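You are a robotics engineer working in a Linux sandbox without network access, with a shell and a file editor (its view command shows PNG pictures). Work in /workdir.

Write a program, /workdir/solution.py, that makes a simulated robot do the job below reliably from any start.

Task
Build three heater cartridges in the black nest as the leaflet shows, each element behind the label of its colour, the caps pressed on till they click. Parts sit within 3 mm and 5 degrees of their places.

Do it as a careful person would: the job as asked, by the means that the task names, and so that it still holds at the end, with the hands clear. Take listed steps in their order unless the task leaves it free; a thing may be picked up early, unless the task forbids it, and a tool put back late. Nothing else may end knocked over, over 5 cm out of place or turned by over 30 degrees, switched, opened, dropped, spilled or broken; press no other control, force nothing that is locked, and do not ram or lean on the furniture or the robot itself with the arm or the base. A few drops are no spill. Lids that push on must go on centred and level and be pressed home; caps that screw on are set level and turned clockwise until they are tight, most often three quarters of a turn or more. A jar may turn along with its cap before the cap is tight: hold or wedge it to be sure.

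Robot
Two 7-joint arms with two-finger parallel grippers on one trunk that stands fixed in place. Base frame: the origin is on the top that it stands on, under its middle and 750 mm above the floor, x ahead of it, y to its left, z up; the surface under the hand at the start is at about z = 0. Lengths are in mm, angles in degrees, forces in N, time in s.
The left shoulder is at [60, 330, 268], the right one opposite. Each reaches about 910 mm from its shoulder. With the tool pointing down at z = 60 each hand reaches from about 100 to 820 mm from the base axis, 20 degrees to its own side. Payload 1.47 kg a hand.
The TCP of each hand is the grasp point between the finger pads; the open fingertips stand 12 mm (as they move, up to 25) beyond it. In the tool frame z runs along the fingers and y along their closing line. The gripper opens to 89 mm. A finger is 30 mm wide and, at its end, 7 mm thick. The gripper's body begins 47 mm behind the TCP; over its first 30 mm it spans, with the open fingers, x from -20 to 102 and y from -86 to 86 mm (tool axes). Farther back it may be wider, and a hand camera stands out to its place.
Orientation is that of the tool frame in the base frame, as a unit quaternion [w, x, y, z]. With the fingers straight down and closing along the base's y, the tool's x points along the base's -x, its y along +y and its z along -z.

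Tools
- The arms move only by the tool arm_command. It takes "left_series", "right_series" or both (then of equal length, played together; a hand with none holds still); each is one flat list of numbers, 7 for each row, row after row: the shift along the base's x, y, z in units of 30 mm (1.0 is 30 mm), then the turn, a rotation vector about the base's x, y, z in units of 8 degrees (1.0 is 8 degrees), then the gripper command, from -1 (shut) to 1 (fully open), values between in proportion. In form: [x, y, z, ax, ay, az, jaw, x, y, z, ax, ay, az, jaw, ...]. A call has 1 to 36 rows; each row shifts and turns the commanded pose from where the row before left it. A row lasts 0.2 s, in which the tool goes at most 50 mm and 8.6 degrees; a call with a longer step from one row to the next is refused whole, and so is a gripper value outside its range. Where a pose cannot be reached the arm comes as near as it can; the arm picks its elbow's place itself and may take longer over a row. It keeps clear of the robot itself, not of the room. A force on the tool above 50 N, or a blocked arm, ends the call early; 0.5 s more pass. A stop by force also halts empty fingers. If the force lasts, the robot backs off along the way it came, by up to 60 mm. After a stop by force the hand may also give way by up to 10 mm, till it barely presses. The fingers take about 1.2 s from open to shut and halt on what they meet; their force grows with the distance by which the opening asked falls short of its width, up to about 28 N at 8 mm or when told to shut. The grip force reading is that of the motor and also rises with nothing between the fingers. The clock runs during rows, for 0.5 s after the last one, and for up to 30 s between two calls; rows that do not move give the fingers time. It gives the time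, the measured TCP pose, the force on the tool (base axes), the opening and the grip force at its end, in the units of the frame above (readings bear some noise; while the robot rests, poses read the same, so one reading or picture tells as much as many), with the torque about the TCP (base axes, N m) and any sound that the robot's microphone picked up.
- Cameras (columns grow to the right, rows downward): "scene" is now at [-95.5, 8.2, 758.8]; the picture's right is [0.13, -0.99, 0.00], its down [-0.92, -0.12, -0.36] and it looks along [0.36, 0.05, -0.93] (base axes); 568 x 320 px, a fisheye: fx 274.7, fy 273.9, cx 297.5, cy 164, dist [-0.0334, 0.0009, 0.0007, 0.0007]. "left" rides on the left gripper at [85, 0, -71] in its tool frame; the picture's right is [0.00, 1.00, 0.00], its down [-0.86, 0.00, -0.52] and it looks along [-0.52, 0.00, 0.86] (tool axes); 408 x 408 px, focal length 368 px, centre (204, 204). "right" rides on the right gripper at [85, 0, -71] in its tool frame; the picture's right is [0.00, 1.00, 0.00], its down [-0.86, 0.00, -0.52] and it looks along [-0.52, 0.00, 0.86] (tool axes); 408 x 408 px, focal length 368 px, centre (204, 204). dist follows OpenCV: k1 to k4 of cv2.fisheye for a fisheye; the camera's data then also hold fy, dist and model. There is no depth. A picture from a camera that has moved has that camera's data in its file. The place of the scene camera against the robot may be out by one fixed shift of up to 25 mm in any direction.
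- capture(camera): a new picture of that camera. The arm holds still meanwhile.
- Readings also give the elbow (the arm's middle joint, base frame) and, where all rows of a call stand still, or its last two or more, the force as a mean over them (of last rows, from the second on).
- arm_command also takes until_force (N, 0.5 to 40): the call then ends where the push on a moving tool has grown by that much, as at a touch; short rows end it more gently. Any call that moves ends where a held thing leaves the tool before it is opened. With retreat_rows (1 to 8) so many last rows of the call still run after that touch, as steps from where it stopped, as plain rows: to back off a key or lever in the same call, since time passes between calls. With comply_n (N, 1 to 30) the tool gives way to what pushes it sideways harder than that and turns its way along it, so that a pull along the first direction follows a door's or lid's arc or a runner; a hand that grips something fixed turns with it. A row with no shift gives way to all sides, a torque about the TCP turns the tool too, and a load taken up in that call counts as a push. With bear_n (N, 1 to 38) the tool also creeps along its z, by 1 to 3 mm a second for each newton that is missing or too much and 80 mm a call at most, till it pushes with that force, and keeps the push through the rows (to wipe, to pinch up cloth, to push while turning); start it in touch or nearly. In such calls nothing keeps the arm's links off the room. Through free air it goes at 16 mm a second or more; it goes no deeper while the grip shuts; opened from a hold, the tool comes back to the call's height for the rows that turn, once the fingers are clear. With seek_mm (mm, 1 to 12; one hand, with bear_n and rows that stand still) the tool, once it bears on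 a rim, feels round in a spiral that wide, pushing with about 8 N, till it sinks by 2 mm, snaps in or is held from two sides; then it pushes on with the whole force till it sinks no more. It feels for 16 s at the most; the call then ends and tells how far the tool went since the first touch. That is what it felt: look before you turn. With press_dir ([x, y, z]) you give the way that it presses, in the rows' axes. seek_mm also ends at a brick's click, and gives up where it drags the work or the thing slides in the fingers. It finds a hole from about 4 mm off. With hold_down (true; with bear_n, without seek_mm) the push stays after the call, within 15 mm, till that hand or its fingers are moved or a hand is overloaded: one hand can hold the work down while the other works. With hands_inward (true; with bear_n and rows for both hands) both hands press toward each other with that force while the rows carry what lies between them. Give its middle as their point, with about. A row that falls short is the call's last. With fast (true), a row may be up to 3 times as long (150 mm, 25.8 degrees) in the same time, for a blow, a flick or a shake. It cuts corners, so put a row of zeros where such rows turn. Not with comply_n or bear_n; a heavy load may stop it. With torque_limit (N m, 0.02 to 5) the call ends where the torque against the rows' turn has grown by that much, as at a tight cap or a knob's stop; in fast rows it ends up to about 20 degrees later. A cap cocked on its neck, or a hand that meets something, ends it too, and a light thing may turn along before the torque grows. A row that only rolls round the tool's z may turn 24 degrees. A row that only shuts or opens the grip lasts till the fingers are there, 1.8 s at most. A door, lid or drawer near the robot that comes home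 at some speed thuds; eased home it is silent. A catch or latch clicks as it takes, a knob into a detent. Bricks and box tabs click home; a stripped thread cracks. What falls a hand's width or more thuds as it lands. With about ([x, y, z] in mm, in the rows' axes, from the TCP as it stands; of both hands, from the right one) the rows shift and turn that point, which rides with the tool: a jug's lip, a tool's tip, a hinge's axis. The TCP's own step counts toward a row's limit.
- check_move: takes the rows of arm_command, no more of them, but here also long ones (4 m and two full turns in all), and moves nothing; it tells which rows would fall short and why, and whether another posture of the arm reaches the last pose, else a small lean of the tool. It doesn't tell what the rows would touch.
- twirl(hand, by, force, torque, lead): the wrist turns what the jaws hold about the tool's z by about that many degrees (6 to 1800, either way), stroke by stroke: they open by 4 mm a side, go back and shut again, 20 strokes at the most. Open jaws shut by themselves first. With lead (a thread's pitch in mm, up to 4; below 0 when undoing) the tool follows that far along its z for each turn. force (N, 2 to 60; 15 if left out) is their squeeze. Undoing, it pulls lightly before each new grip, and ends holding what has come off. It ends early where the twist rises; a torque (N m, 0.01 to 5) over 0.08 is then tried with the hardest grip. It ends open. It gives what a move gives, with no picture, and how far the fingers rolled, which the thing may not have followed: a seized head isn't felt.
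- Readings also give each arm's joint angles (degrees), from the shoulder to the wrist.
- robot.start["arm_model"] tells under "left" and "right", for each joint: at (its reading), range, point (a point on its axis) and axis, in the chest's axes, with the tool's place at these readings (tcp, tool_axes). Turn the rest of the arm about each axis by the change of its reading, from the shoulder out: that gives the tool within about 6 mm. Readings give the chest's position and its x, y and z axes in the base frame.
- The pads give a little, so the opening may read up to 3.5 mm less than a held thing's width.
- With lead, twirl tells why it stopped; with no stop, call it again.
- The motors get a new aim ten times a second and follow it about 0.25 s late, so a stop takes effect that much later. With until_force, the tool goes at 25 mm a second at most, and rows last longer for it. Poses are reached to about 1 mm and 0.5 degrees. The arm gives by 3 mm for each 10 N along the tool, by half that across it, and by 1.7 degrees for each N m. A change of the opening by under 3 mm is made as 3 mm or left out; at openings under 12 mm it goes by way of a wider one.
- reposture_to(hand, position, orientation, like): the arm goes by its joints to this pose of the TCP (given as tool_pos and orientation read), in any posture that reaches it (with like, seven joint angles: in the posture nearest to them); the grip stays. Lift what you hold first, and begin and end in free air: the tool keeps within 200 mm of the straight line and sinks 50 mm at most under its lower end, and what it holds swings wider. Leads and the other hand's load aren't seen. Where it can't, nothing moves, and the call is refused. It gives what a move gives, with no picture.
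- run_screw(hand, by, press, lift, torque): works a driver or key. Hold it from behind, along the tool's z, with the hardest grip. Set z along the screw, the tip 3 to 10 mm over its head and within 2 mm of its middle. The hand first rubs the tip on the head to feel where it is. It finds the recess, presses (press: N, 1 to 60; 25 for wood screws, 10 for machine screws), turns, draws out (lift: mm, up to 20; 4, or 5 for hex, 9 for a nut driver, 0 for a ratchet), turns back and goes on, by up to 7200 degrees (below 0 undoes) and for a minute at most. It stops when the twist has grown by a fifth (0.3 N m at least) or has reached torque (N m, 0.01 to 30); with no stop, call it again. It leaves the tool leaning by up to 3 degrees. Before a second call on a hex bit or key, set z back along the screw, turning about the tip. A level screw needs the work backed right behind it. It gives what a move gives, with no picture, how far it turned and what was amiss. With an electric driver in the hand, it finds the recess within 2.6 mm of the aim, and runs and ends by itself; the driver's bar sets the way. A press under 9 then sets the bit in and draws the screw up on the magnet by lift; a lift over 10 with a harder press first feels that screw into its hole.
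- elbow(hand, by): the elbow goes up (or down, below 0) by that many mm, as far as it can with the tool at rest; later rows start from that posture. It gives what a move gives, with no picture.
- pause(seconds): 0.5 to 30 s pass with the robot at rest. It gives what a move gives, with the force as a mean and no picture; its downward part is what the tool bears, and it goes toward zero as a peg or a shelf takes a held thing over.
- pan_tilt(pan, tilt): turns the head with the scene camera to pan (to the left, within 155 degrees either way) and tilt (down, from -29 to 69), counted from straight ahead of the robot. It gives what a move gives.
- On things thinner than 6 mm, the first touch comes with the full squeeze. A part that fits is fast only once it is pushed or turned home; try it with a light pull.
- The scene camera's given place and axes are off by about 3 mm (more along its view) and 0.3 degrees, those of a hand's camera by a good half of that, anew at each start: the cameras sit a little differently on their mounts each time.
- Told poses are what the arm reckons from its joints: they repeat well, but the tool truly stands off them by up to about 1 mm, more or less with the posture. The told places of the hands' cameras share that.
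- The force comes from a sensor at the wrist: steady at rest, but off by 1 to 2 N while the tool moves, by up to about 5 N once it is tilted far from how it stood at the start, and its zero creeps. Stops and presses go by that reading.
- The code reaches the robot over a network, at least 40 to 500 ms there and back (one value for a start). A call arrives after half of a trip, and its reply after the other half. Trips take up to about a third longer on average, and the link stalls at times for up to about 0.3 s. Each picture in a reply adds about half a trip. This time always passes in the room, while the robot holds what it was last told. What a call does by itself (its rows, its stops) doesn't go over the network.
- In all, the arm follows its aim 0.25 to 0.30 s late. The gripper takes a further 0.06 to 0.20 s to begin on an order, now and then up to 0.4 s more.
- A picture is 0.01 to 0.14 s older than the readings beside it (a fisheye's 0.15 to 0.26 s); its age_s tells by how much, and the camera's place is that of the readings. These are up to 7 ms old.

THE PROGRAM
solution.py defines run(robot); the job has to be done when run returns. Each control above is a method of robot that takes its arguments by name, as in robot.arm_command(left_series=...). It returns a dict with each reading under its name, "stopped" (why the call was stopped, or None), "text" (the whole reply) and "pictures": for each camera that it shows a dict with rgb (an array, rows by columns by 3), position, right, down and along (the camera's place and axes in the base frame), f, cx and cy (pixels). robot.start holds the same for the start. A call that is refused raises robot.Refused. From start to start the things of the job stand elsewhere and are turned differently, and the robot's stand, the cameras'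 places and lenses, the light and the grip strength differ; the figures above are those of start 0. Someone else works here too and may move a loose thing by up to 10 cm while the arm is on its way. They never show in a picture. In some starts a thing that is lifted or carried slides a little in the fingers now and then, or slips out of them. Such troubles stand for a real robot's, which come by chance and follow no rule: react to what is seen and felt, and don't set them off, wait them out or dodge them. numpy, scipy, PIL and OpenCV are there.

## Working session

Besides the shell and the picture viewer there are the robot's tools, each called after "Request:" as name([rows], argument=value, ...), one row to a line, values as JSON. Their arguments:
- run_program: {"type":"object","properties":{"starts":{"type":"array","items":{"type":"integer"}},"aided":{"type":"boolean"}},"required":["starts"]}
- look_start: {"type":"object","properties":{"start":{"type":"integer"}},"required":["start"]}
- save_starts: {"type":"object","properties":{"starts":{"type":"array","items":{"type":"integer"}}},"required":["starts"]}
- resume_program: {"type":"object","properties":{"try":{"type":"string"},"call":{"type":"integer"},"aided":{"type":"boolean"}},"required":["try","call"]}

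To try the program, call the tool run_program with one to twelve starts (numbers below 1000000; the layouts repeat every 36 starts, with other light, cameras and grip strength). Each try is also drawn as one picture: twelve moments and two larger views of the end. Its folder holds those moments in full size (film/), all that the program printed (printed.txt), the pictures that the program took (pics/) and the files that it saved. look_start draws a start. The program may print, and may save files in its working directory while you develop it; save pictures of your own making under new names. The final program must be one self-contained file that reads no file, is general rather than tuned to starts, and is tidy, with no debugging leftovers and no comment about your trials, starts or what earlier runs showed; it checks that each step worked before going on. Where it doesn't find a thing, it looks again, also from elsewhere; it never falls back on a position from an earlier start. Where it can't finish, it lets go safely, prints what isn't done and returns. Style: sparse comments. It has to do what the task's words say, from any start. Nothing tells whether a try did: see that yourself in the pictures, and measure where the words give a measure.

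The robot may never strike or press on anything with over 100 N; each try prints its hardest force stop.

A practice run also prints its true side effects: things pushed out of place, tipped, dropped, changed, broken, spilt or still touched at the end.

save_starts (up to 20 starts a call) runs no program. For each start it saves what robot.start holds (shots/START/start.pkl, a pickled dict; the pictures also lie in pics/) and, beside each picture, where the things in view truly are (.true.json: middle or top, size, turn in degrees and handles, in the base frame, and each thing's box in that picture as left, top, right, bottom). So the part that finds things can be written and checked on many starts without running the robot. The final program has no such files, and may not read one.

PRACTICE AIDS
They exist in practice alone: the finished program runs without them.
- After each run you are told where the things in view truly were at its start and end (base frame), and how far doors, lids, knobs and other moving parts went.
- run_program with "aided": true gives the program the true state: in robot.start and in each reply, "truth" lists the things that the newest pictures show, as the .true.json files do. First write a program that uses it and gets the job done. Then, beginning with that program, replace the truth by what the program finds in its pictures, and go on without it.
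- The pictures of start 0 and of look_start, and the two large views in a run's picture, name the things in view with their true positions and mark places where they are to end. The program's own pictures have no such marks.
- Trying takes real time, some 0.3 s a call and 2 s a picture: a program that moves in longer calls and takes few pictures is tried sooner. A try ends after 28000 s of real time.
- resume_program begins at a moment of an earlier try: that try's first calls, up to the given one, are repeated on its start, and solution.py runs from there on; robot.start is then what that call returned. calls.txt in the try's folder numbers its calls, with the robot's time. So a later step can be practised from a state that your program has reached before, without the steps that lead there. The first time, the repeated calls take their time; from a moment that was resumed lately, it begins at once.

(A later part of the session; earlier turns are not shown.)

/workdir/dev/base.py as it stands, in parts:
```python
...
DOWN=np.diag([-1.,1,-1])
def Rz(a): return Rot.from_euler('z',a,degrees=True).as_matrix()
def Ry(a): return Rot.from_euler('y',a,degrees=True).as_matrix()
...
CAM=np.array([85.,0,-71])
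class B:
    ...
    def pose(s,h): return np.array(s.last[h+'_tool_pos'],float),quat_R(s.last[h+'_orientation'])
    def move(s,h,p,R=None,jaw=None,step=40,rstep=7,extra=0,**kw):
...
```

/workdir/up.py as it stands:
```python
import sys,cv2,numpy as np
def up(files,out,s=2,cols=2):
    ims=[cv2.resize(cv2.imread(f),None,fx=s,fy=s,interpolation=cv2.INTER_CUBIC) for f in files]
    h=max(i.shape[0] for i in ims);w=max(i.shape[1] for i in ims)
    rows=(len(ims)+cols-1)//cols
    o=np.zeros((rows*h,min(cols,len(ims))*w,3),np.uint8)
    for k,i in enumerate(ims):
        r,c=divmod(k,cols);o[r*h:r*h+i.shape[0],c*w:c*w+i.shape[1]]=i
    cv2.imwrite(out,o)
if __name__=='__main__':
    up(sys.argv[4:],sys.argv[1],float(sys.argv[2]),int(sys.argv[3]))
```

Request:
run_program(starts=[0], aided=true)

```text
start 0: the program ran to its end; ended at 21 s after 19 calls; force stops 0; side effects: none; picture: runs/004_start0/film.png
truly, at the start (base frame, mm): cartridge barrel middle [225.0, 56.0, 26.0], turned -167.0 degrees; red heater element middle [360.0, 68.0, 33.0], turned -92.0 degrees; wick tube middle [170.0, 29.0, 20.0], turned 40.0 degrees; silicone seal middle [195.0, -132.0, 4.0], turned 59.0 degrees; cartridge barrel middle [424.0, 140.0, 26.0], turned 142.0 degrees; yellow heater element middle [277.0, 219.0, 33.0], turned -115.0 degrees; wick tube middle [445.0, 14.0, 20.0], turned -176.0 degrees; silicone seal middle [390.0, -11.0, 4.0], turned 133.0 degrees; cartridge barrel middle [389.0, -255.0, 26.0], turned -82.0 degrees; blue heater element middle [152.0, 121.0, 33.0], turned 10.0 degrees; wick tube middle [47.0, -199.0, 20.0], turned 178.0 degrees; silicone seal middle [367.0, -106.0, 4.0], turned -11.0 degrees; end cap middle [208.0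, -295.0, 8.0], turned -76.0 degrees; end cap middle [310.0, -435.0, 8.0], turned -69.0 degrees; end cap middle [366.0, -351.0, 8.0], turned -162.0 degrees; leaflet middle [618.0, -71.0, 133.0], turned -87.0 degrees
truly, at the end (base frame, mm): cartridge barrel middle [225.0, 56.0, 26.0], turned -167.0 degrees; red heater element middle [360.0, 68.0, 33.0], turned -92.0 degrees; wick tube middle [170.0, 29.0, 20.0], turned 40.0 degrees; cartridge barrel middle [424.0, 140.0, 26.0], turned 142.0 degrees; yellow heater element middle [277.0, 219.0, 33.0], turned -115.0 degrees; wick tube middle [445.0, 14.0, 20.0], turned -176.0 degrees; silicone seal middle [390.0, -11.0, 4.0], turned 133.0 degrees; cartridge barrel middle [389.0, -255.0, 26.0], turned -82.0 degrees; blue heater element middle [152.0, 121.0, 33.0], turned 10.0 degrees; wick tube middle [47.0, -199.0, 20.0], turned 178.0 degrees; silicone seal middle [367.0, -106.0, 4.0], turned -11.0 degrees; end cap middle [208.0, -295.0, 8.0], turned -76.0 degrees; end cap middle [310.0, -435.0, 8.0], turned -69.0 degrees; end cap middle [366.0, -351.0, 8.0], turned -162.0 degrees; leaflet middle [618.0, -71.0, 133.0], turned -87.0 degrees
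0.0, -360.0]
chest position: [0.1, 0.1, 268.0]
chest axes: [[1.0, 0.0001, 0.0], [-0.0001, 1.0, 0.0], [0.0, 0.0, 1.0]]
head pan, tilt: [7.2, 68.8]
dict_keys(['stopped', 'text', 't', 'left_tool_pos', 'left_orientation', 'left_force', 'left_moment', 'left_opening', 'left_grip_force', 'left_joint angles', 'left_elbow', 'right_tool_pos', 'right_orientation', 'right_force', 'right_moment', 'right_opening', 'right_grip_force', 'right_joint angles', 'right_elbow', "left joints allow a turn about the tool's z of", 'chest position', 'chest axes', 'head pan, tilt', 'truth', 'pictures'])
move right [542.7  85.  252.9] err [-0.02  0.4   0.27] [-0.29  0.09 -0.21] F [-0.6, 0.6, 0.1] open 88.7 None t 4.7 pics []
move right [542.7 -20.  252.9] err [-0.92  0.1  -0.43] [ 0.51 -0.02  0.28] F [-0.6, -0.3, -0.2] open 88.7 None t 6.0 pics []
move right [ 542.7 -125.   252.9] err [ 0.38  0.   -0.73] [-0.03 -0.17  0.11] F [-1.0, 0.0, -0.8] open 88.7 None t 7.4 pics []
move right [ 542.7 -230.   252.9] err [0.78 0.1  1.57] [-0.22  0.2  -0.07] F [-0.8, 0.6, -0.5] open 88.7 None t 9.6 pics []
move right [497.7  85.  142.9] err [-0.62  0.7  -0.33] [ 0.07  0.09 -0.22] F [-1.2, 0.5, -0.2] open 88.7 None t 12.4 pics []
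move right [497.7 -20.  142.9] err [ 0.58 -0.3  -0.73] [ 0.18 -0.02  0.18] F [-0.3, 0.6, -0.4] open 88.7 None t 13.8 pics []
move right [ 497.7 -125.   142.9] err [-0.82  0.7   0.37] [-0.22 -0.17 -0.07] F [-0.6, 1.0, -0.4] open 88.7 None t 15.2 pics []
move right [ 497.7 -230.   142.9] err [ 0.08 -0.5  -0.23] [-0.25 -0.17  0.04] F [-0.9, 0.1, -0.1] open 88.7 None t 16.6 pics []
taken dict_keys(['stopped', 'text', 'taken', 'truth', 'pictures'])
move right [ 380 -250  300] err [ 0.8 -0.5  0.3] [ 0.11  0.34 -0.34] F [0.2, -0.1, -0.1] open 88.7 None t 19.4 pics []
t: 20.5
left_tool_pos: [349.6, 329.9, 329.9]
left_orientation: [0.0, 0.001, 1.0, 0.0]
left_force: [0.2, -0.6, -0.2]
left_moment: [0.11, 0.02, -0.01]
left_opening: 88.7
left_grip_force: 0.0
left_joint angles: [47.4, -46.0, -30.7, 131.5, -21.6, 90.2, -155.1]
left_elbow: [-42.0, 480.2, 503.9]
right_tool_pos: [380.8, -250.4, 300.3]
right_orientation: [-0.003, 0.003, 1.0, 0.001]
right_force: [0.0, -0.2, -0.2]
right_moment: [0.03, 0.01, 0.0]
right_opening: 88.7
right_grip_force: 0.0
right_joint angles: [76.7, -45.8, -44.3, 130.0, -29.8, 87.0, -135.4]
right_elbow: [53.0, -517.9, 499.0]
chest position: [0.1, 0.1, 268.0]
chest axes: [[1.0, 0.0, 0.0], [0.0, 1.0, 0.0], [0.0, 0.0, 1.0]]
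head pan, tilt: [0.0, 65.1] dict_keys([])
```

```bash
cd /workdir; ls -R runs/004_start0 | head -70; head -50 runs/004_start0/printed.txt; cat runs/004_start0/calls.txt; python3 up.py v/a.png 1.5 4 $(ls runs/004_start0/pics/*_right.png | tail -8)
```

```text
runs/004_start0:
calls.txt
film
film.png
pics
printed.txt
solution.py

runs/004_start0/film:
00_0s.png
01_0s.png
02_6s.png
03_6s.png
04_6s.png
05_12s.png
06_12s.png
07_19s.png
08_19s.png
09_19s.png
10_21s.png
11_21s.png

runs/004_start0/pics:
000_left.json
000_left.png
000_right.json
000_right.png
000_scene.json
000_scene.png
003_right.json
003_right.png
006_right.json
006_right.png
008_right.json
008_right.png
010_right.json
010_right.png
013_right.json
013_right.png
015_right.json
015_right.png
017_right.json
017_right.png
019_right.json
019_right.png
dict_keys(['stopped', 'text', 't', 'left_tool_pos', 'left_orientation', 'left_force', 'left_moment', 'left_opening', 'left_grip_force', 'left_joint angles', 'left_elbow', 'right_tool_pos', 'right_orientation', 'right_force', 'right_moment', 'right_opening', 'right_grip_force', 'right_joint angles', 'right_elbow', 'chest position', 'chest axes', 'head pan, tilt', 'truth', 'pictures', 'arm_model'])
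[('cartridge barrel', [225.0, 56.0, 26.0]), ('red heater element', [360.0, 68.0, 33.0]), ('wick tube', [170.0, 29.0, 20.0]), ('silicone seal', [195.0, -132.0, 4.0]), ('cartridge barrel', [424.0, 140.0, 26.0]), ('yellow heater element', [277.0, 219.0, 33.0]), ('wick tube', [445.0, 14.0, 20.0]), ('silicone seal', [390.0, -11.0, 4.0]), ('cartridge barrel', [389.0, -255.0, 26.0]), ('blue heater element', [152.0, 121.0, 33.0]), ('wick tube', [47.0, -199.0, 20.0]), ('silicone seal', [367.0, -106.0, 4.0]), ('end cap', [208.0, -295.0, 8.0]), ('end cap', [310.0, -435.0, 8.0]), ('end cap', [366.0, -351.0, 8.0]), ('leaflet', [618.0, -71.0, 133.0])]
move left [350 330 330] err [-0.6  0.2  0. ] [0. 0. 0.] F [0.0, -0.1, -0.2] open 88.7 None t 2.0 pics []
t: 2.0
left_tool_pos: [349.4, 330.2, 330.0]
left_orientation: [0.0, 0.001, 1.0, 0.0]
left_force: [0.0, -0.1, -0.2]
left_moment: [0.03, -0.01, -0.01]
left_opening: 88.7
left_grip_force: 0.0
left_joint angles: [47.4, -46.1, -30.8, 131.5, -21.6, 90.2, -155.2]
left_elbow: [-42.0, 480.2, 503.9]
right_tool_pos: [384.4, -257.6, 309.9]
right_orientation: [0.003, -0.002, 1.0, 0.001]
right_force: [0.2, 0.2, -0.2]
right_moment: [-0.02, 0.03, 0.0]
right_opening: 88.7
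right_grip_force: 0.0
right_joint angles: [73.2, -44.2, -42.5, 128.8, -28.3, 87.0, -138.8]
right_elbow: [43.0, -509.2, 505.0]
left joints allow a turn about the tool's z of: [80.0, -360.0]
chest position: [0.1, 0.1, 268.0]
chest axes: [[1.0, 0.0001, 0.0], [-0.0001, 1.0, 0.0], [0.0, 0.0, 1.0]]
head pan, tilt: [7.2, 68.8]
dict_keys(['stopped', 'text', 't', 'left_tool_pos', 'left_orientation', 'left_force', 'left_moment', 'left_opening', 'left_grip_force', 'left_joint angles', 'left_elbow', 'right_tool_pos', 'right_orientation', 'right_force', 'right_moment', 'right_opening', 'right_grip_force', 'right_joint angles', 'right_elbow', "left joints allow a turn about the tool's z of", 'chest position', 'chest axes', 'head pan, tilt', 'truth', 'pictures'])
move right [542.7  85.  252.9] err [-0.02  0.4   0.27] [-0.29  0.09 -0.21] F [-0.6, 0.6, 0.1] open 88.7 None t 4.7 pics []
move right [542.7 -20.  252.9] err [-0.92  0.1  -0.43] [ 0.51 -0.02  0.28] F [-0.6, -0.3, -0.2] open 88.7 None t 6.0 pics []
move right [ 542.7 -125.   252.9] err [ 0.38  0.   -0.73] [-0.03 -0.17  0.11] F [-1.0, 0.0, -0.8] open 88.7 None t 7.4 pics []
move right [ 542.7 -230.   252.9] err [0.78 0.1  1.57] [-0.22  0.2  -0.07] F [-0.8, 0.6, -0.5] open 88.7 None t 9.6 pics []
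move right [497.7  85.  142.9] err [-0.62  0.7  -0.33] [ 0.07  0.09 -0.22] F [-1.2, 0.5, -0.2] open 88.7 None t 12.4 pics []
move right [497.7 -20.  142.9] err [ 0.58 -0.3  -0.73] [ 0.18 -0.02  0.18] F [-0.3, 0.6, -0.4] open 88.7 None t 13.8 pics []
move right [ 497.7 -125.   142.9] err [-0.82  0.7   0.37] [-0.22 -0.17 -0.07] F [-0.6, 1.0, -0.4] open 88.7 None t 15.2 pics []
move right [ 497.7 -230.   142.9] err [ 0.08 -0.5  -0.23] [-0.25 -0.17  0.04] F [-0.9, 0.1, -0.1] open 88.7 None t 16.6 pics []
taken dict_keys(['stopped', 'text', 'taken', 'truth', 'pictures'])
move right [ 380 -250  300] err [ 0.8 -0.5  0.3] [ 0.11  0.34 -0.34] F [0.2, -0.1, -0.1] open 88.7 None t 19.4 pics []
t: 20.5
left_tool_pos: [349.6, 329.9, 329.9]
left_orientation: [0.0, 0.001, 1.0, 0.0]
left_force: [0.2, -0.6, -0.2]
left_moment: [0.11, 0.02, -0.01]
left_opening: 88.7
left_grip_force: 0.0
left_joint angles: [47.4, -46.0, -30.7, 131.5, -21.6, 90.2, -155.1]
left_elbow: [-42.0, 480.2, 503.9]
right_tool_pos: [380.8, -250.4, 300.3]
right_orientation: [-0.003, 0.003, 1.0, 0.001]
right_force: [0.0, -0.2, -0.2]
right_moment: [0.03, 0.01, 0.0]
right_opening: 88.7
right_grip_force: 0.0
1 2.0 s arm_command
2 4.7 s arm_command
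3 4.7 s capture
4 6.0 s arm_command
5 6.1 s capture
6 7.4 s arm_command
7 7.5 s capture
8 9.6 s arm_command
9 9.7 s capture
10 12.4 s arm_command
11 12.5 s capture
12 13.8 s arm_command
13 13.8 s capture
14 15.2 s arm_command
15 15.2 s capture
16 16.6 s arm_command
17 16.6 s capture
18 19.4 s arm_command
19 20.5 s pan_tilt
```

View /workdir/v/a.png

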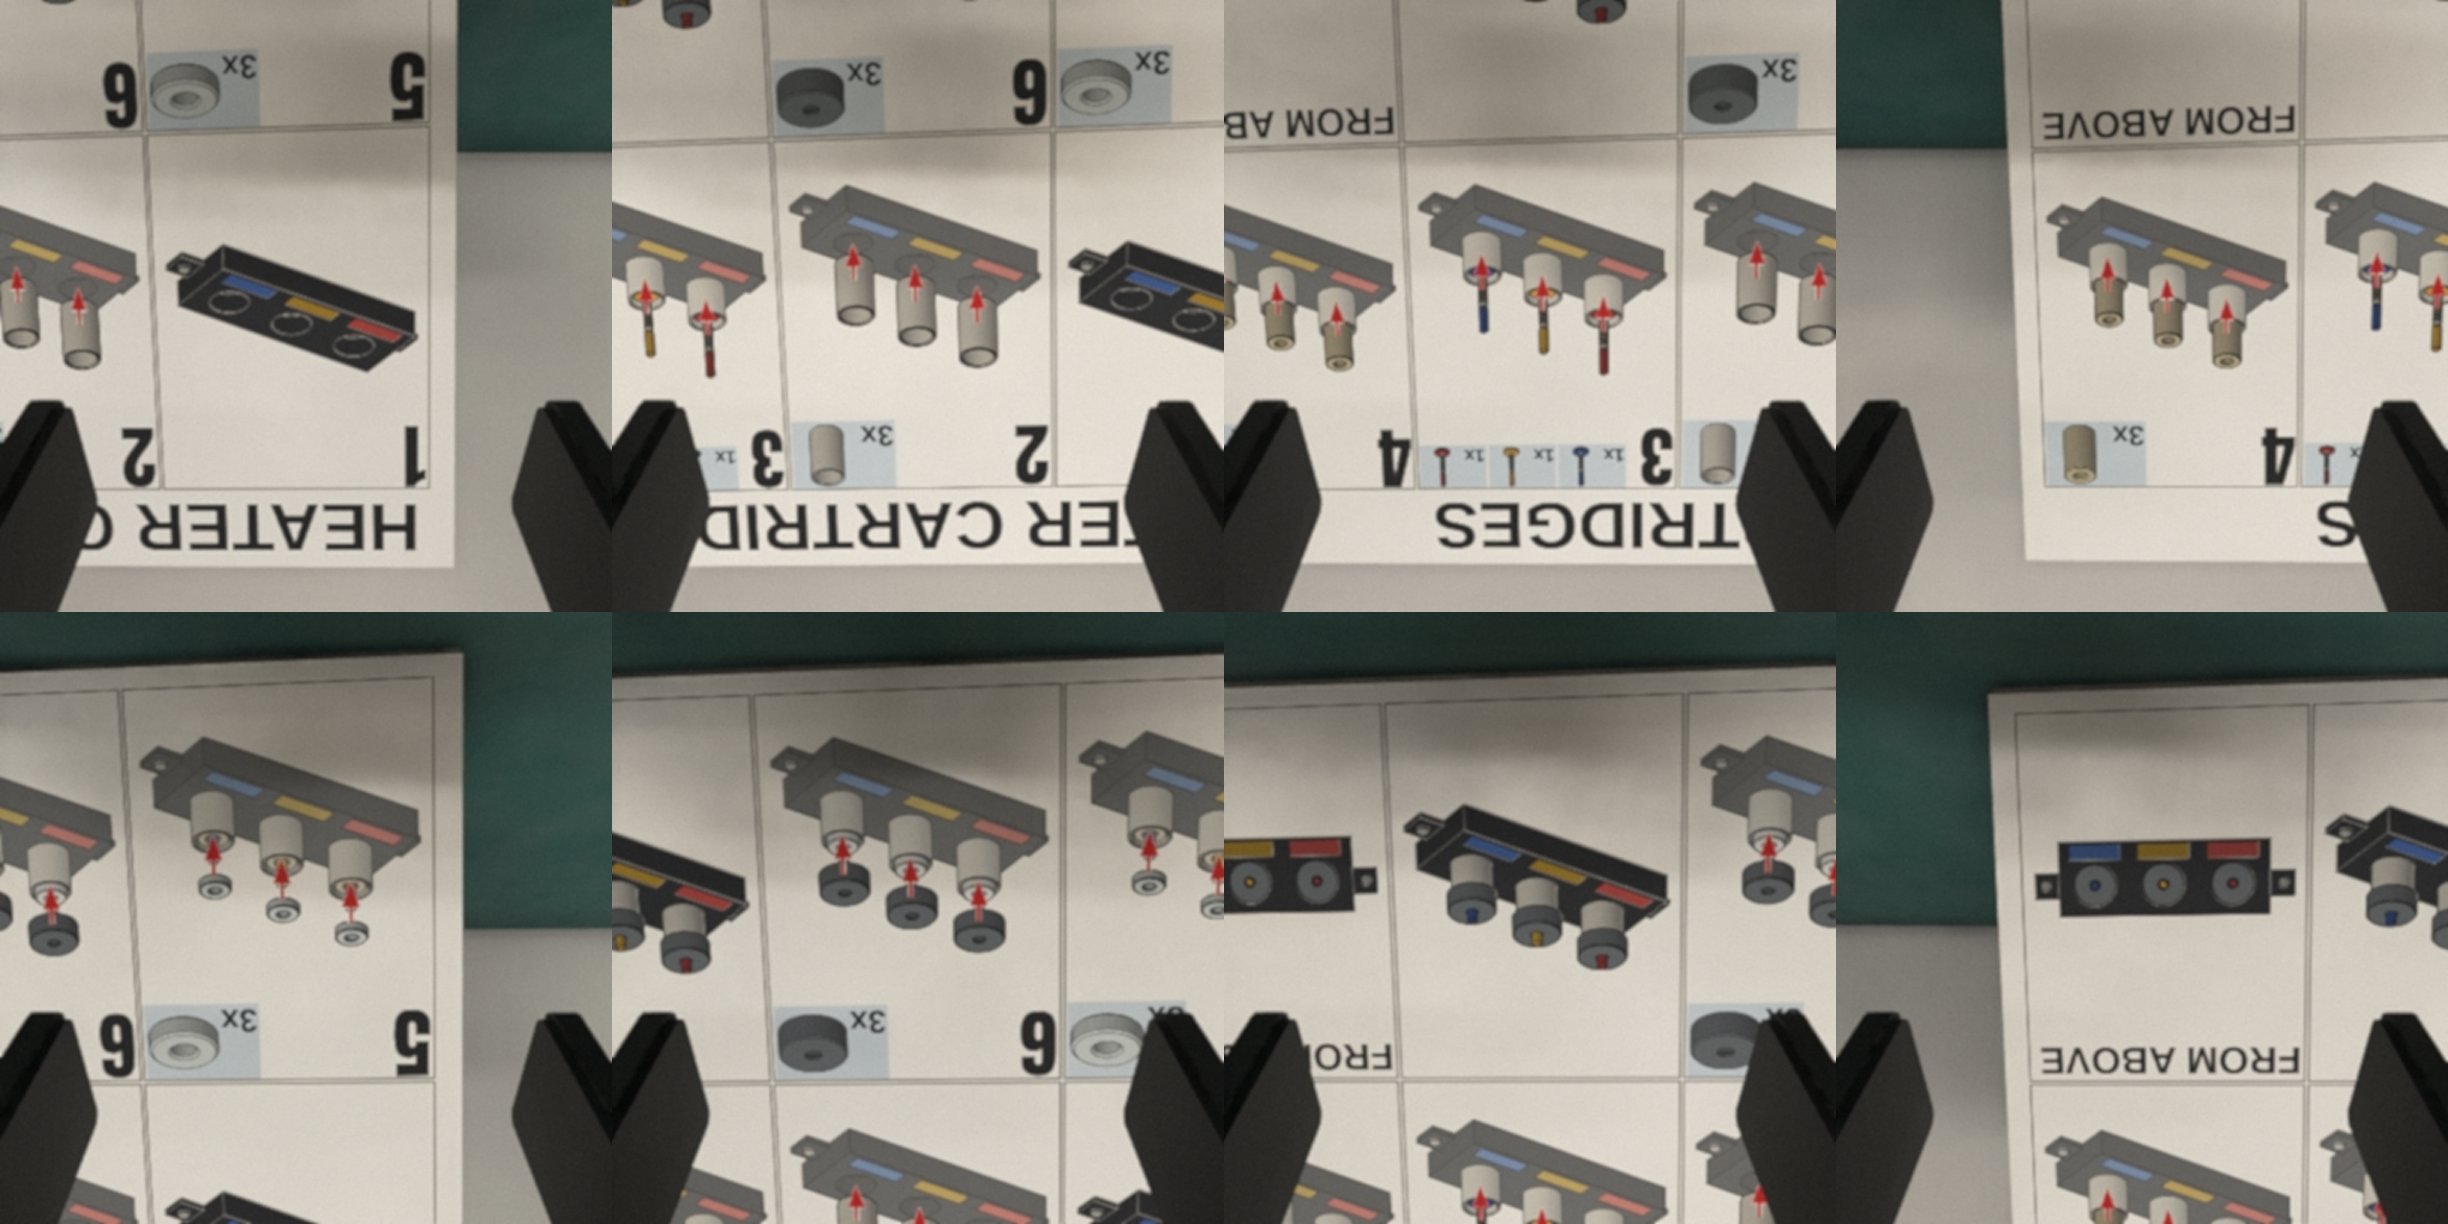

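View /workdir/runs/004_start0/film.png

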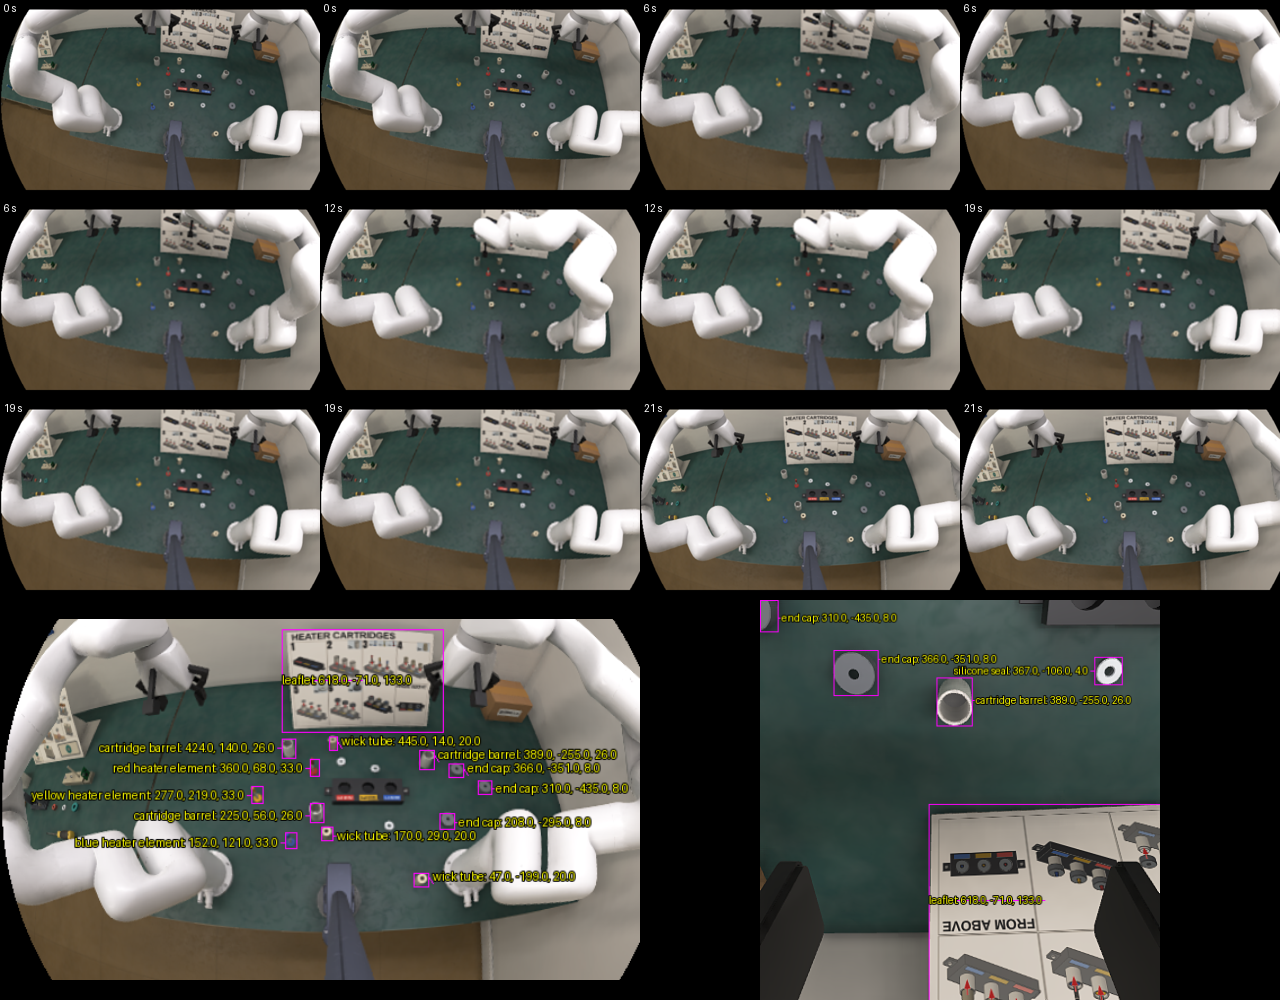

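```bash
cd /workdir; cat > dev/e2.py <<'E'
def run(robot):
    b=B(robot)
    def look(h,tgt,dist,tilt,yaw=0,tag=''):
        R=Rz(yaw)@Ry(-tilt)@DOWN
        al=R@np.array([-.52,0,.86]); c=np.array(tgt)-al*dist
        p=c-R@CAM
        b.move(h,p,R,extra=2); robot.capture(camera=h)
    b.move('right',[380,-380,300])
    for tgt in [(277,219,33),(424,140,30),(445,14,20),(390,-11,4),(360,68,33)]:
        q,_=b.pose('left'); b.move('left',[q[0],q[1],170])
        look('left',tgt,170,0); look('left',tgt,150,-28)
        q,_=b.pose('left'); b.move('left',[q[0],q[1],170],DOWN)
    look('left',(290,-80,20),230,0); look('left',(290,-80,20),230,-28)
    look('left',(290,-80,20),170,0)
    b.move('left',[350,330,330],DOWN)
    look('right',(310,-435,8),150,0);look('right',(310,-435,8),120,-28)
    b.move('right',[380,-380,300],DOWN)
E
cat dev/base.py dev/e2.py > solution.py
```

```text
(no output)
```

Request:
run_program(starts=[0])

```text
start 0: the program ran to its end; ended at 52 s after 43 calls; force stops 0; side effects: none; picture: runs/005_start0/film.png
truly, at the start (base frame, mm): cartridge barrel middle [225.0, 56.0, 26.0], turned -167.0 degrees; red heater element middle [360.0, 68.0, 33.0], turned -92.0 degrees; wick tube middle [170.0, 29.0, 20.0], turned 40.0 degrees; silicone seal middle [195.0, -132.0, 4.0], turned 59.0 degrees; cartridge barrel middle [424.0, 140.0, 26.0], turned 142.0 degrees; yellow heater element middle [277.0, 219.0, 33.0], turned -115.0 degrees; wick tube middle [445.0, 14.0, 20.0], turned -176.0 degrees; silicone seal middle [390.0, -11.0, 4.0], turned 133.0 degrees; cartridge barrel middle [389.0, -255.0, 26.0], turned -82.0 degrees; blue heater element middle [152.0, 121.0, 33.0], turned 10.0 degrees; wick tube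 middle [47.0, -199.0, 20.0], turned 178.0 degrees; silicone seal middle [367.0, -106.0, 4.0], turned -11.0 degrees; end cap middle [208.0, -295.0, 8.0], turned -76.0 degrees; end cap middle [310.0, -435.0, 8.0], turned -69.0 degrees; end cap middle [366.0, -351.0, 8.0], turned -162.0 degrees; leaflet middle [618.0, -71.0, 133.0], turned -87.0 degrees
truly, at the end (base frame, mm): cartridge barrel middle [225.0, 56.0, 26.0], turned -167.0 degrees; red heater element middle [360.0, 68.0, 33.0], turned -92.0 degrees; wick tube middle [170.0, 29.0, 20.0], turned 40.0 degrees; silicone seal middle [195.0, -132.0, 4.0], turned 59.0 degrees; cartridge barrel middle [424.0, 140.0, 26.0], turned 142.0 degrees; yellow heater element middle [277.0, 219.0, 33.0], turned -115.0 degrees; wick tube middle [445.0, 14.0, 20.0], turned -176.0 degrees; silicone seal middle [390.0, -11.0, 4.0], turned 133.0 degrees; cartridge barrel middle [389.0, -255.0, 26.0], turned -82.0 degrees; blue heater element middle [152.0, 121.0, 33.0], turned 10.0 degrees; wick tube middle [47.0, -199.0, 20.0], turned 178.0 degrees; silicone seal middle [367.0, -106.0, 4.0], turned -11.0 degrees; end cap middle [208.0, -295.0, 8.0], turned -76.0 degrees; end cap middle [310.0, -435.0, 8.0], turned -69.0 degrees; end cap middle [366.0, -351.0, 8.0], turned -162.0 degrees; stock carton middle [647.0, -600.0, 50.0], turned -87.0 degrees
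 [457.4 140.   77.9] err [-0.21 -0.1  -0.62] [0.   0.02 0.  ] F [-0.9, -0.7, 0.0] open 88.7 None t 13.6 pics []
move left [457.2 139.9 170. ] err [ 0.  -0.6  0.1] [0.23 0.11 0.  ] F [0.0, -0.1, -0.1] open 88.7 None t 15.4 pics []
move left [457.2 139.3 170. ] err [0.3 0.1 0. ] [0. 0. 0.] F [0.2, -0.2, 0.1] open 88.7 None t 16.4 pics []
move left [441.6  14.   95.2] err [-0.8  0.  -0.2] [ 0.   -0.23  0.11] F [0.4, -0.4, 0.1] open 88.7 None t 18.3 pics []
move left [478.4  14.   67.9] err [0.49 0.   0.78] [-0.22 -0.09  0.06] F [-1.0, -0.9, 0.4] open 88.7 None t 20.5 pics []
move left [478.9  14.  170. ] err [-0.8 -0.2 -1.2] [ 0.11  0.23 -0.34] F [-0.6, -0.4, -0.4] open 88.7 None t 22.1 pics []
move left [478.1  13.8 170. ] err [1.2 0.3 0.7] [ 0.11 -0.   -0.  ] F [0.1, -0.4, 0.3] open 88.7 None t 22.9 pics []
move left [386.6 -11.   79.2] err [-0.5  0.  -0.2] [-0.34  0.11  0.34] F [0.0, 0.0, 0.2] open 88.7 None t 24.8 pics []
move left [423.4 -11.   51.9] err [-0.31  0.    0.18] [ 0.06 -0.09 -0.25] F [-0.9, -0.6, 0.3] open 88.7 None t 26.8 pics []
move left [423.1 -11.  170. ] err [-0.4 -0.1  0.3] [-0.11 -0.34  0.11] F [0.0, -0.1, 0.3] open 88.7 None t 28.5 pics []
move left [422.7 -11.1 170. ] err [ 0.2 -0.1  0. ] [-0.    0.11 -0.  ] F [0.1, -0.2, 0.2] open 88.7 None t 29.4 pics []
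move left [356.6  68.  108.2] err [-0.5  0.3 -0.4] [0.23 0.34 0.11] F [0.0, -0.2, 0.1] open 88.7 None t 31.2 pics []
move left [393.4  68.   80.9] err [ 0.99 -0.8  -0.42] [-0.17 -0.23 -0.19] F [-0.7, -0.9, 0.2] open 88.7 None t 33.2 pics []
move left [394.4  67.2 170. ] err [-0.4  0.3  1. ] [0.11 0.   0.11] F [0.0, -0.2, 0.2] open 88.7 None t 34.8 pics []
move left [255.4 -80.  146.8] err [ 0.   0.1 -0.3] [-0.23  0.    0.  ] F [0.1, 0.0, 0.1] open 88.7 None t 37.1 pics []
move left [319.  -80.  148.2] err [-0.48 -0.3  -0.3 ] [-0.14  0.02 -0.08] F [-0.6, -0.8, 0.4] open 88.7 None t 39.3 pics []
move left [286.6 -80.   95.2] err [0.3 0.5 0.3] [0.46 0.11 0.11] F [0.0, -0.2, 0.2] open 88.7 None t 41.4 pics []
move left [350 330 330] err [-0.1 -0.1 -1.1] [-0.46 -0.11  0.  ] F [-0.2, -0.3, 0.1] open 88.7 None t 44.6 pics []
move right [ 317. -435.   66.] err [ 0.3 -0.4 -0.1] [ 0.11 -0.11  0.34] F [0.3, -0.2, -0.5] open 88.7 None t 47.1 pics []
move right [ 345.1 -435.    25.8] err [ 0.63  0.4  -0.22] [-0.31  0.13 -0.28] F [1.1, -0.7, -0.1] open 88.7 None t 49.3 pics []
move right [ 380 -380  300] err [-0.5 -0.7  0.1] [ 0.   -0.23  0.  ] F [0.3, -0.5, -0.5] open 88.7 None t 51.8 pics []
```

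```bash
cd /workdir; python3 - <<'E'
import cv2,glob,numpy as np
fs=sorted(f for f in glob.glob('runs/005_start0/pics/*.png') if '000_' not in f)
print(fs)
ims=[cv2.imread(f) for f in fs]
c=[cv2.resize(i[104:304,124:284],None,fx=2,fy=2,interpolation=cv2.INTER_CUBIC) for i in ims[:10]+ims[13:]]
cv2.imwrite('v/a.png',np.vstack([np.hstack(c[:6]),np.hstack(c[6:])]))
cv2.imwrite('v/b.png',cv2.resize(np.hstack(ims[10:13]),None,fx=1.6,fy=1.6,interpolation=cv2.INTER_CUBIC))
E
```

```text
['runs/005_start0/pics/004_left.png', 'runs/005_start0/pics/007_left.png', 'runs/005_start0/pics/011_left.png', 'runs/005_start0/pics/014_left.png', 'runs/005_start0/pics/018_left.png', 'runs/005_start0/pics/021_left.png', 'runs/005_start0/pics/025_left.png', 'runs/005_start0/pics/028_left.png', 'runs/005_start0/pics/032_left.png', 'runs/005_start0/pics/035_left.png', 'runs/005_start0/pics/038_left.png', 'runs/005_start0/pics/041_left.png', 'runs/005_start0/pics/043_left.png', 'runs/005_start0/pics/047_right.png', 'runs/005_start0/pics/049_right.png']
```

View /workdir/v/a.png

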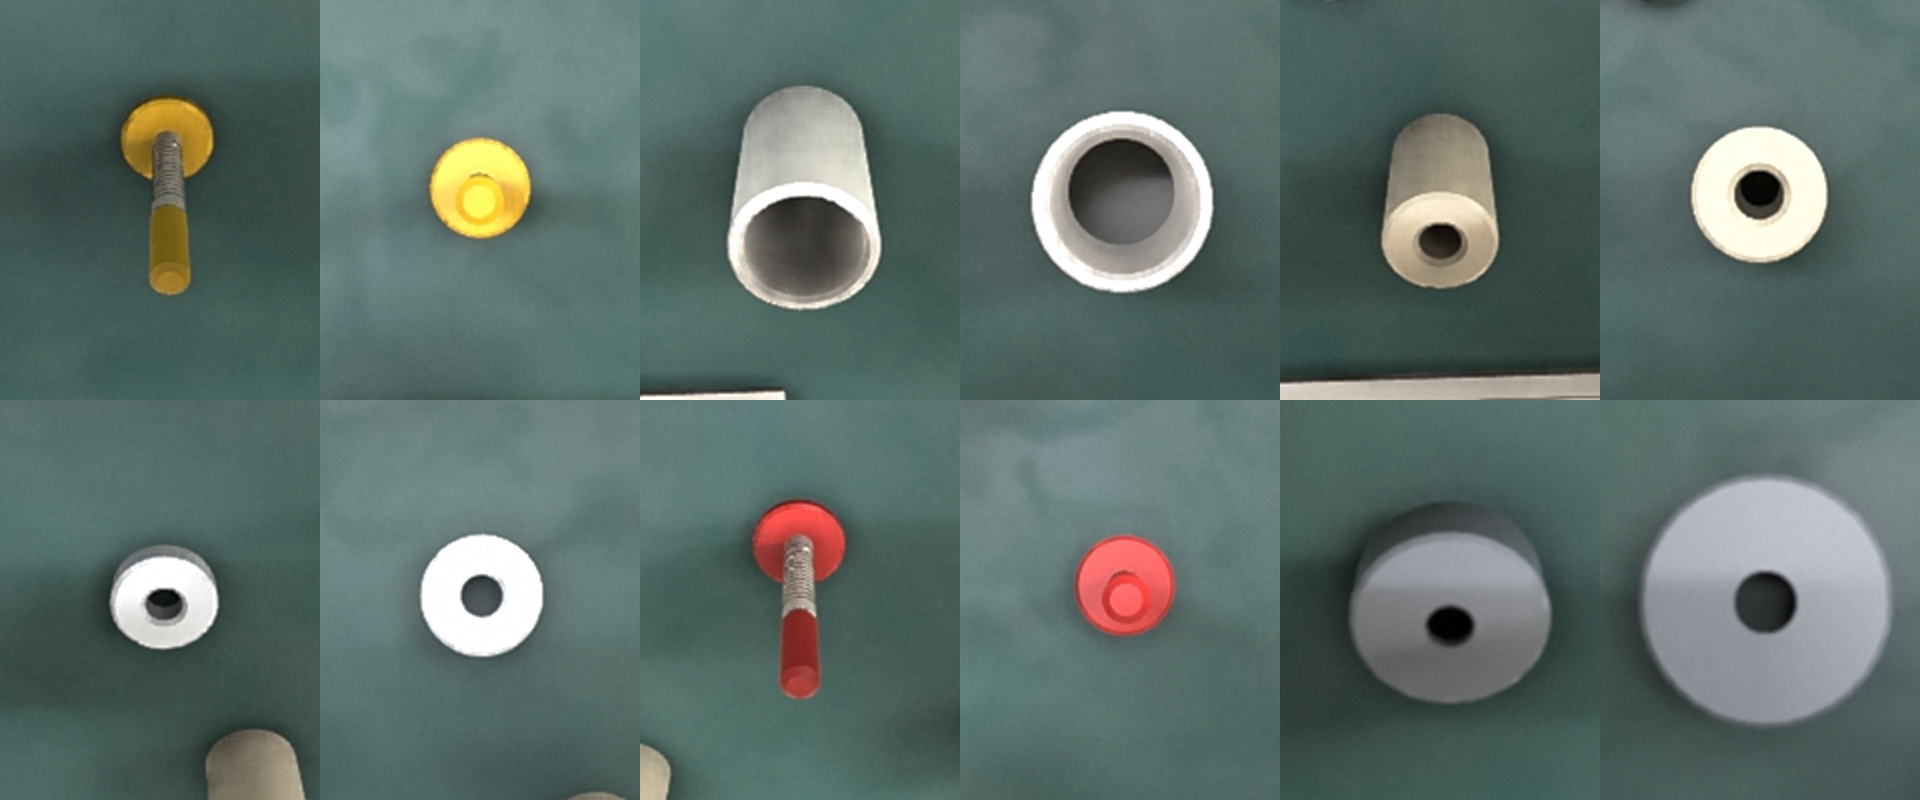

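View /workdir/v/b.png

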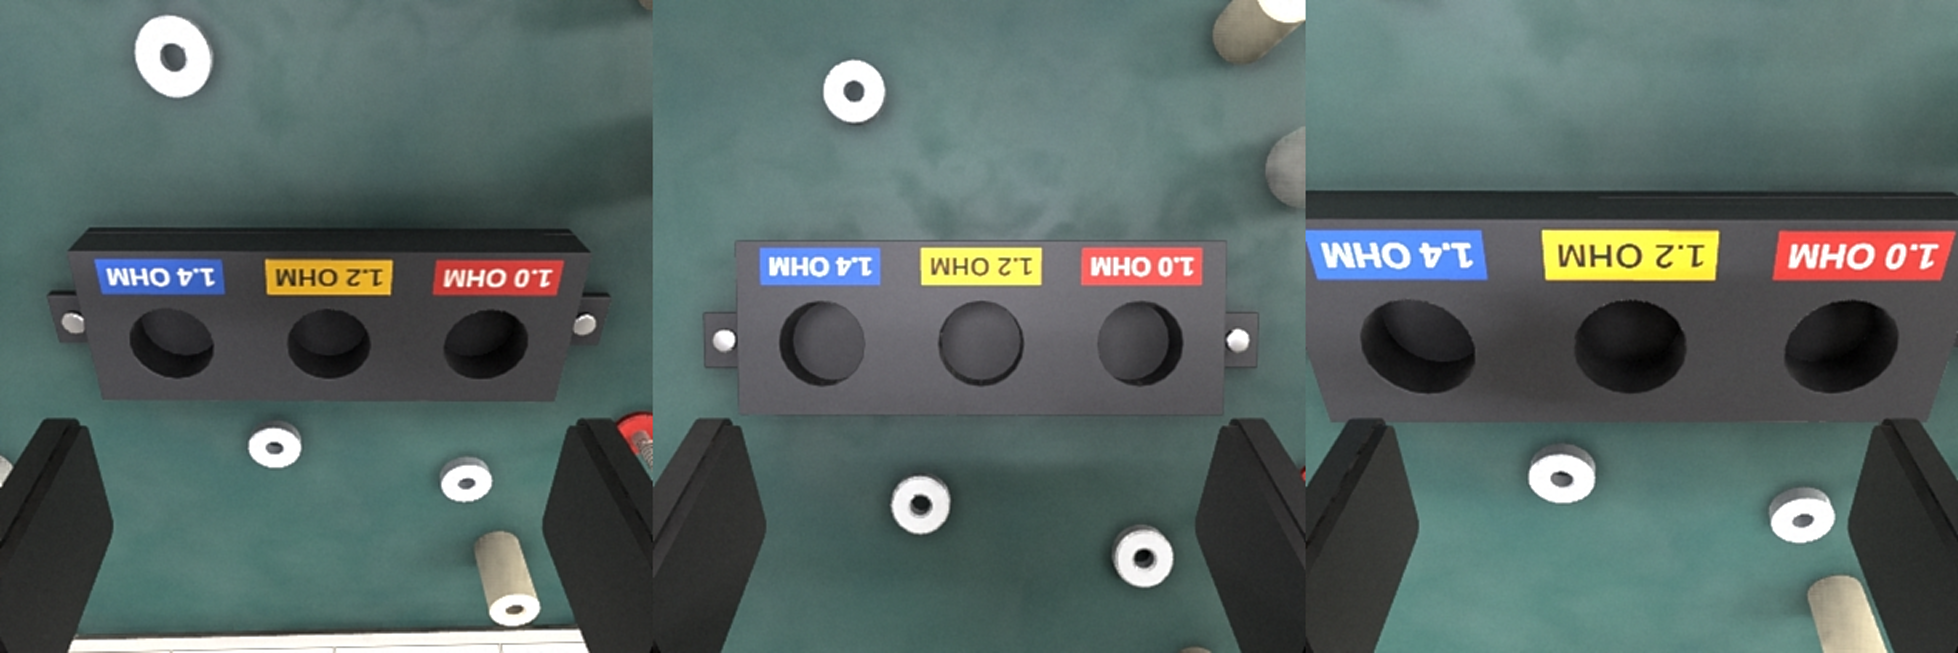

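```bash
cd /workdir; cat > dev/vis0.py <<'E'
import json,cv2,numpy as np
from scipy.optimize import least_squares
from scipy.ndimage import map_coordinates
class Cam:
    def __init__(s,d):
        s.p=np.array(d['position'],float); R=np.array([d['right'],d['down'],d['along']],float)
        u,_,v=np.linalg.svd(R); s.R=u@v
        s.f=d['f'];s.cx=d['cx']-.5;s.cy=d['cy']-.5;s.fy=d.get('fy',s.f);s.k=d.get('dist')
        s.rgb=d['rgb']; s.im=s.rgb.astype(np.float32)
    def proj(s,P):
        q=(np.asarray(P,float)-s.p)@s.R.T
        if s.k is None: return np.stack([s.cx+s.f*q[...,0]/q[...,2],s.cy+s.f*q[...,1]/q[...,2]],-1)
        r=np.hypot(q[...,0],q[...,1])+1e-9; t=np.arctan2(r,q[...,2]); k=s.k
        td=t*(1+k[0]*t**2+k[1]*t**4+k[2]*t**6+k[3]*t**8)
        return np.stack([s.cx+s.f*td*q[...,0]/r,s.cy+s.fy*td*q[...,1]/r],-1)
    def plane(s,uv,z):
        uv=np.asarray(uv,float); d=np.stack([(uv[...,0]-s.cx)/s.f,(uv[...,1]-s.cy)/s.f,np.ones(uv.shape[:-1])],-1)@s.R
        return s.p+d*((z-s.p[2])/d[...,2])[...,None]
    def samp(s,uv):
        return np.stack([map_coordinates(s.im[...,c],[uv[...,1],uv[...,0]],order=1,mode='nearest') for c in range(3)],-1)
def load(f):
    d=json.load(open(f.replace('.png','.json'))); d['rgb']=cv2.imread(f)[...,::-1].copy(); return Cam(d)
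def circ(x,y,z,r,n=90):
    a=np.arange(n)*2*np.pi/n; return np.stack([x+r*np.cos(a),y+r*np.sin(a),np.full(n,z)],-1)
def fitc(cams,p0,free,w=3):
    p=np.array(p0,float)
    for it in range(5):
        E=[]
        for c in cams:
            u=c.proj(circ(*p)); t=np.roll(u,-1,0)-np.roll(u,1,0); n=np.stack([t[:,1],-t[:,0]],-1); n/=np.linalg.norm(n,axis=1)[:,None]
            o=np.arange(-w,w+.01,.1); g=np.linalg.norm(c.samp(u[:,None]+n[:,None]*(o+.6)[None,:,None])-c.samp(u[:,None]+n[:,None]*(o-.6)[None,:,None]),axis=-1)
            k=g.argmax(1); E.append((u+n*o[k][:,None],n,np.minimum(g.max(1)/20,1)))
        def res(v):
            q=p.copy(); q[free]=v
            return np.concatenate([((c.proj(circ(*q))-e)*n).sum(1)*wt for c,(e,n,wt) in zip(cams,E)])
        r=least_squares(res,p[free],loss='cauchy',f_scale=.4); p[free]=r.x; w=max(1.5,w-1)
    return np.round(p,2),round(float(np.median(abs(r.fun))),2)
E
python3 - <<'E'
import sys; sys.path.insert(0,'dev')
from vis0 import *
import glob
fs=sorted(f for f in glob.glob('runs/005_start0/pics/*.png') if '000_' not in f)
C=[load(f) for f in fs]
a,b,c=C[10:13]
def tri(cs,uvs):
    r=least_squares(lambda P:np.concatenate([c.proj(P)-u for c,u in zip(cs,uvs)]),[290,-80,20]); return r.x.round(1)
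def px(i,x,y): return np.array([(x-i*652.8+.5)/1.6-.5,(y+.5)/1.6-.5])
for u,v in [((69,251),(736,241)),((590,252),(1227,241)),((103,400),(740,414)),((555,401),(1223,414)),((95,259),(760,248)),((225,294),(880,285)),((265,260),(921,248)),((391,294),(1041,285)),((73,322),(723,340)),((585,323),(1237,340)),((48,295),(703,313)),((172,343),(822,343)),((329,343),(981,343)),((486,343),(1140,343))]:
    print(tri([a,b],[px(0,*u),px(1,*v)]))
for x in (822,981,1140):
    P=b.plane(px(1,x,343),26)
    print('socket',fitc([a,b,c],[P[0],P[1],26,16.3],[0,1,2,3]))
def rad(c,x,y,z,rs):
    out=[]
    for r in rs: out.append(np.median(c.samp(c.proj(circ(x,y,z,r))).mean(1)))
    return ' '.join(f'{r:.1f}:{o:.0f}' for r,o in zip(rs,out))
for nm,i,p in [('barrel',2,(424,140,52,16)),('wick',4,(445,14,40,12.5)),('seal',6,(390,-11,8,12.5)),('cap',13,(310,-435,16,19.5))]:
    q,e=fitc(C[i:i+2],p,[0,1,2,3],5); print(nm,q,e)
    print(rad(C[i+1],q[0],q[1],q[2],np.arange(3.5,7.1,.25) if nm!='barrel' else np.arange(9,17,.4)))
for i,p in [(0,(277,219)),(8,(360,68))]:
    print('disc',fitc(C[i:i+2],(*p,3,12),[0,1,2,3],4)); print('tip',fitc(C[i:i+2],(*p,66,3),[0,1,2,3],3),fitc(C[i:i+2],(*p,64,4),[0,1,2,3],3))
c=C[0]
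zs=np.arange(0,72,2.)
print([(z,c.samp(c.proj(np.array([[277.3-4,219,z]])))[0].astype(int).tolist()) for z in zs])
E
```

```text
[ 256.3 -172.5   22.6]
[256.7  14.3  22.2]
[ 322.8 -172.7   23.6]
[323.2  14.3  23.1]
[ 259.  -163.3   23.5]
[ 273.2 -117.8   23.4]
[ 259.2 -102.1   23.8]
[273.3 -56.3  23. ]
[ 295.4 -185.7    6.5]
[295.9  26.8   5.9]
[ 284.4 -194.9    3.5]
[ 295.4 -140.7   22.4]
[295.6 -79.3  22. ]
[295.8 -17.7  21.6]
socket (array([ 295.56, -140.7 ,   22.72,   16.3 ]), 0.29)
socket (array([295.6 , -79.49,  23.06,  16.22]), 0.3)
socket (array([295.86, -18.34,  22.79,  16.26]), 0.3)
barrel [422.87 140.94  49.89  15.85] 0.2
9.0:113 9.4:138 9.8:144 10.2:150 10.6:155 11.0:158 11.4:165 11.8:170 12.2:175 12.6:195 13.0:220 13.4:222 13.8:245 14.2:255 14.6:255 15.0:255 15.4:252 15.8:183 16.2:94 16.6:84
wick [443.59  14.15  37.4   12.22] 0.2
3.5:53 3.8:56 4.0:55 4.2:82 4.5:143 4.8:201 5.0:219 5.2:217 5.5:216 5.8:230 6.0:244 6.2:248 6.5:248 6.8:248 7.0:248
seal [388.79 -10.3    5.06  12.27] 0.19
3.5:67 3.8:71 4.0:102 4.2:161 4.5:221 4.8:254 5.0:255 5.2:255 5.5:255 5.8:255 6.0:255 6.2:255 6.5:255 6.8:255 7.0:255
cap [ 310.56 -433.86   17.62   19.31] 0.31
3.5:49 3.8:49 4.0:50 4.2:63 4.5:98 4.8:132 5.0:150 5.2:155 5.5:158 5.8:164 6.0:166 6.2:167 6.5:167 6.8:167 7.0:166
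disc (array([276.03, 219.69,   3.28,  12.12]), 0.19)
tip (array([276.61, 219.53,  64.11,   3.15]), 0.62) (array([276.61, 219.52,  64.1 ,   3.14]), 0.63)
disc (array([359.1 ,  68.96,   3.74,  12.05]), 0.24)
tip (array([359.7 ,  68.97,  64.16,   3.14]), 0.6) (array([360.79,  69.06,  60.79,   4.1 ]), 0.44)
[(np.float64(0.0), [182, 136, 37]), (np.float64(2.0), [162, 126, 53]), (np.float64(4.0), [96, 79, 47]), (np.float64(6.0), [88, 81, 64]), (np.float64(8.0), [90, 81, 66]), (np.float64(10.0), [90, 83, 68]), (np.float64(12.0), [83, 76, 63]), (np.float64(14.0), [85, 79, 62]), (np.float64(16.0), [87, 81, 65]), (np.float64(18.0), [110, 105, 92]), (np.float64(20.0), [95, 92, 82]), (np.float64(22.0), [102, 100, 89]), (np.float64(24.0), [90, 87, 75]), (np.float64(26.0), [93, 91, 79]), (np.float64(28.0), [94, 92, 81]), (np.float64(30.0), [97, 96, 85]), (np.float64(32.0), [103, 101, 91]), (np.float64(34.0), [99, 98, 87]), (np.float64(36.0), [107, 106, 95]), (np.float64(38.0), [109, 108, 96]), (np.float64(40.0), [92, 80, 47]), (np.float64(42.0), [108, 88, 20]), (np.float64(44.0), [108, 89, 17]), (np.float64(46.0), [110, 90, 18]), (np.float64(48.0), [109, 89, 17]), (np.float64(50.0), [107, 89, 17]), (np.float64(52.0), [107, 88, 16]), (np.float64(54.0), [109, 90, 17]), (np.float64(56.0), [110, 90, 19]), (np.float64(58.0), [110, 91, 18]), (np.float64(60.0), [109, 88, 17]), (np.float64(62.0), [131, 104, 34]), (np.float64(64.0), [133, 103, 30]), (np.float64(66.0), [160, 123, 39]), (np.float64(68.0), [162, 125, 40]), (np.float64(70.0), [161, 126, 48])]
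```

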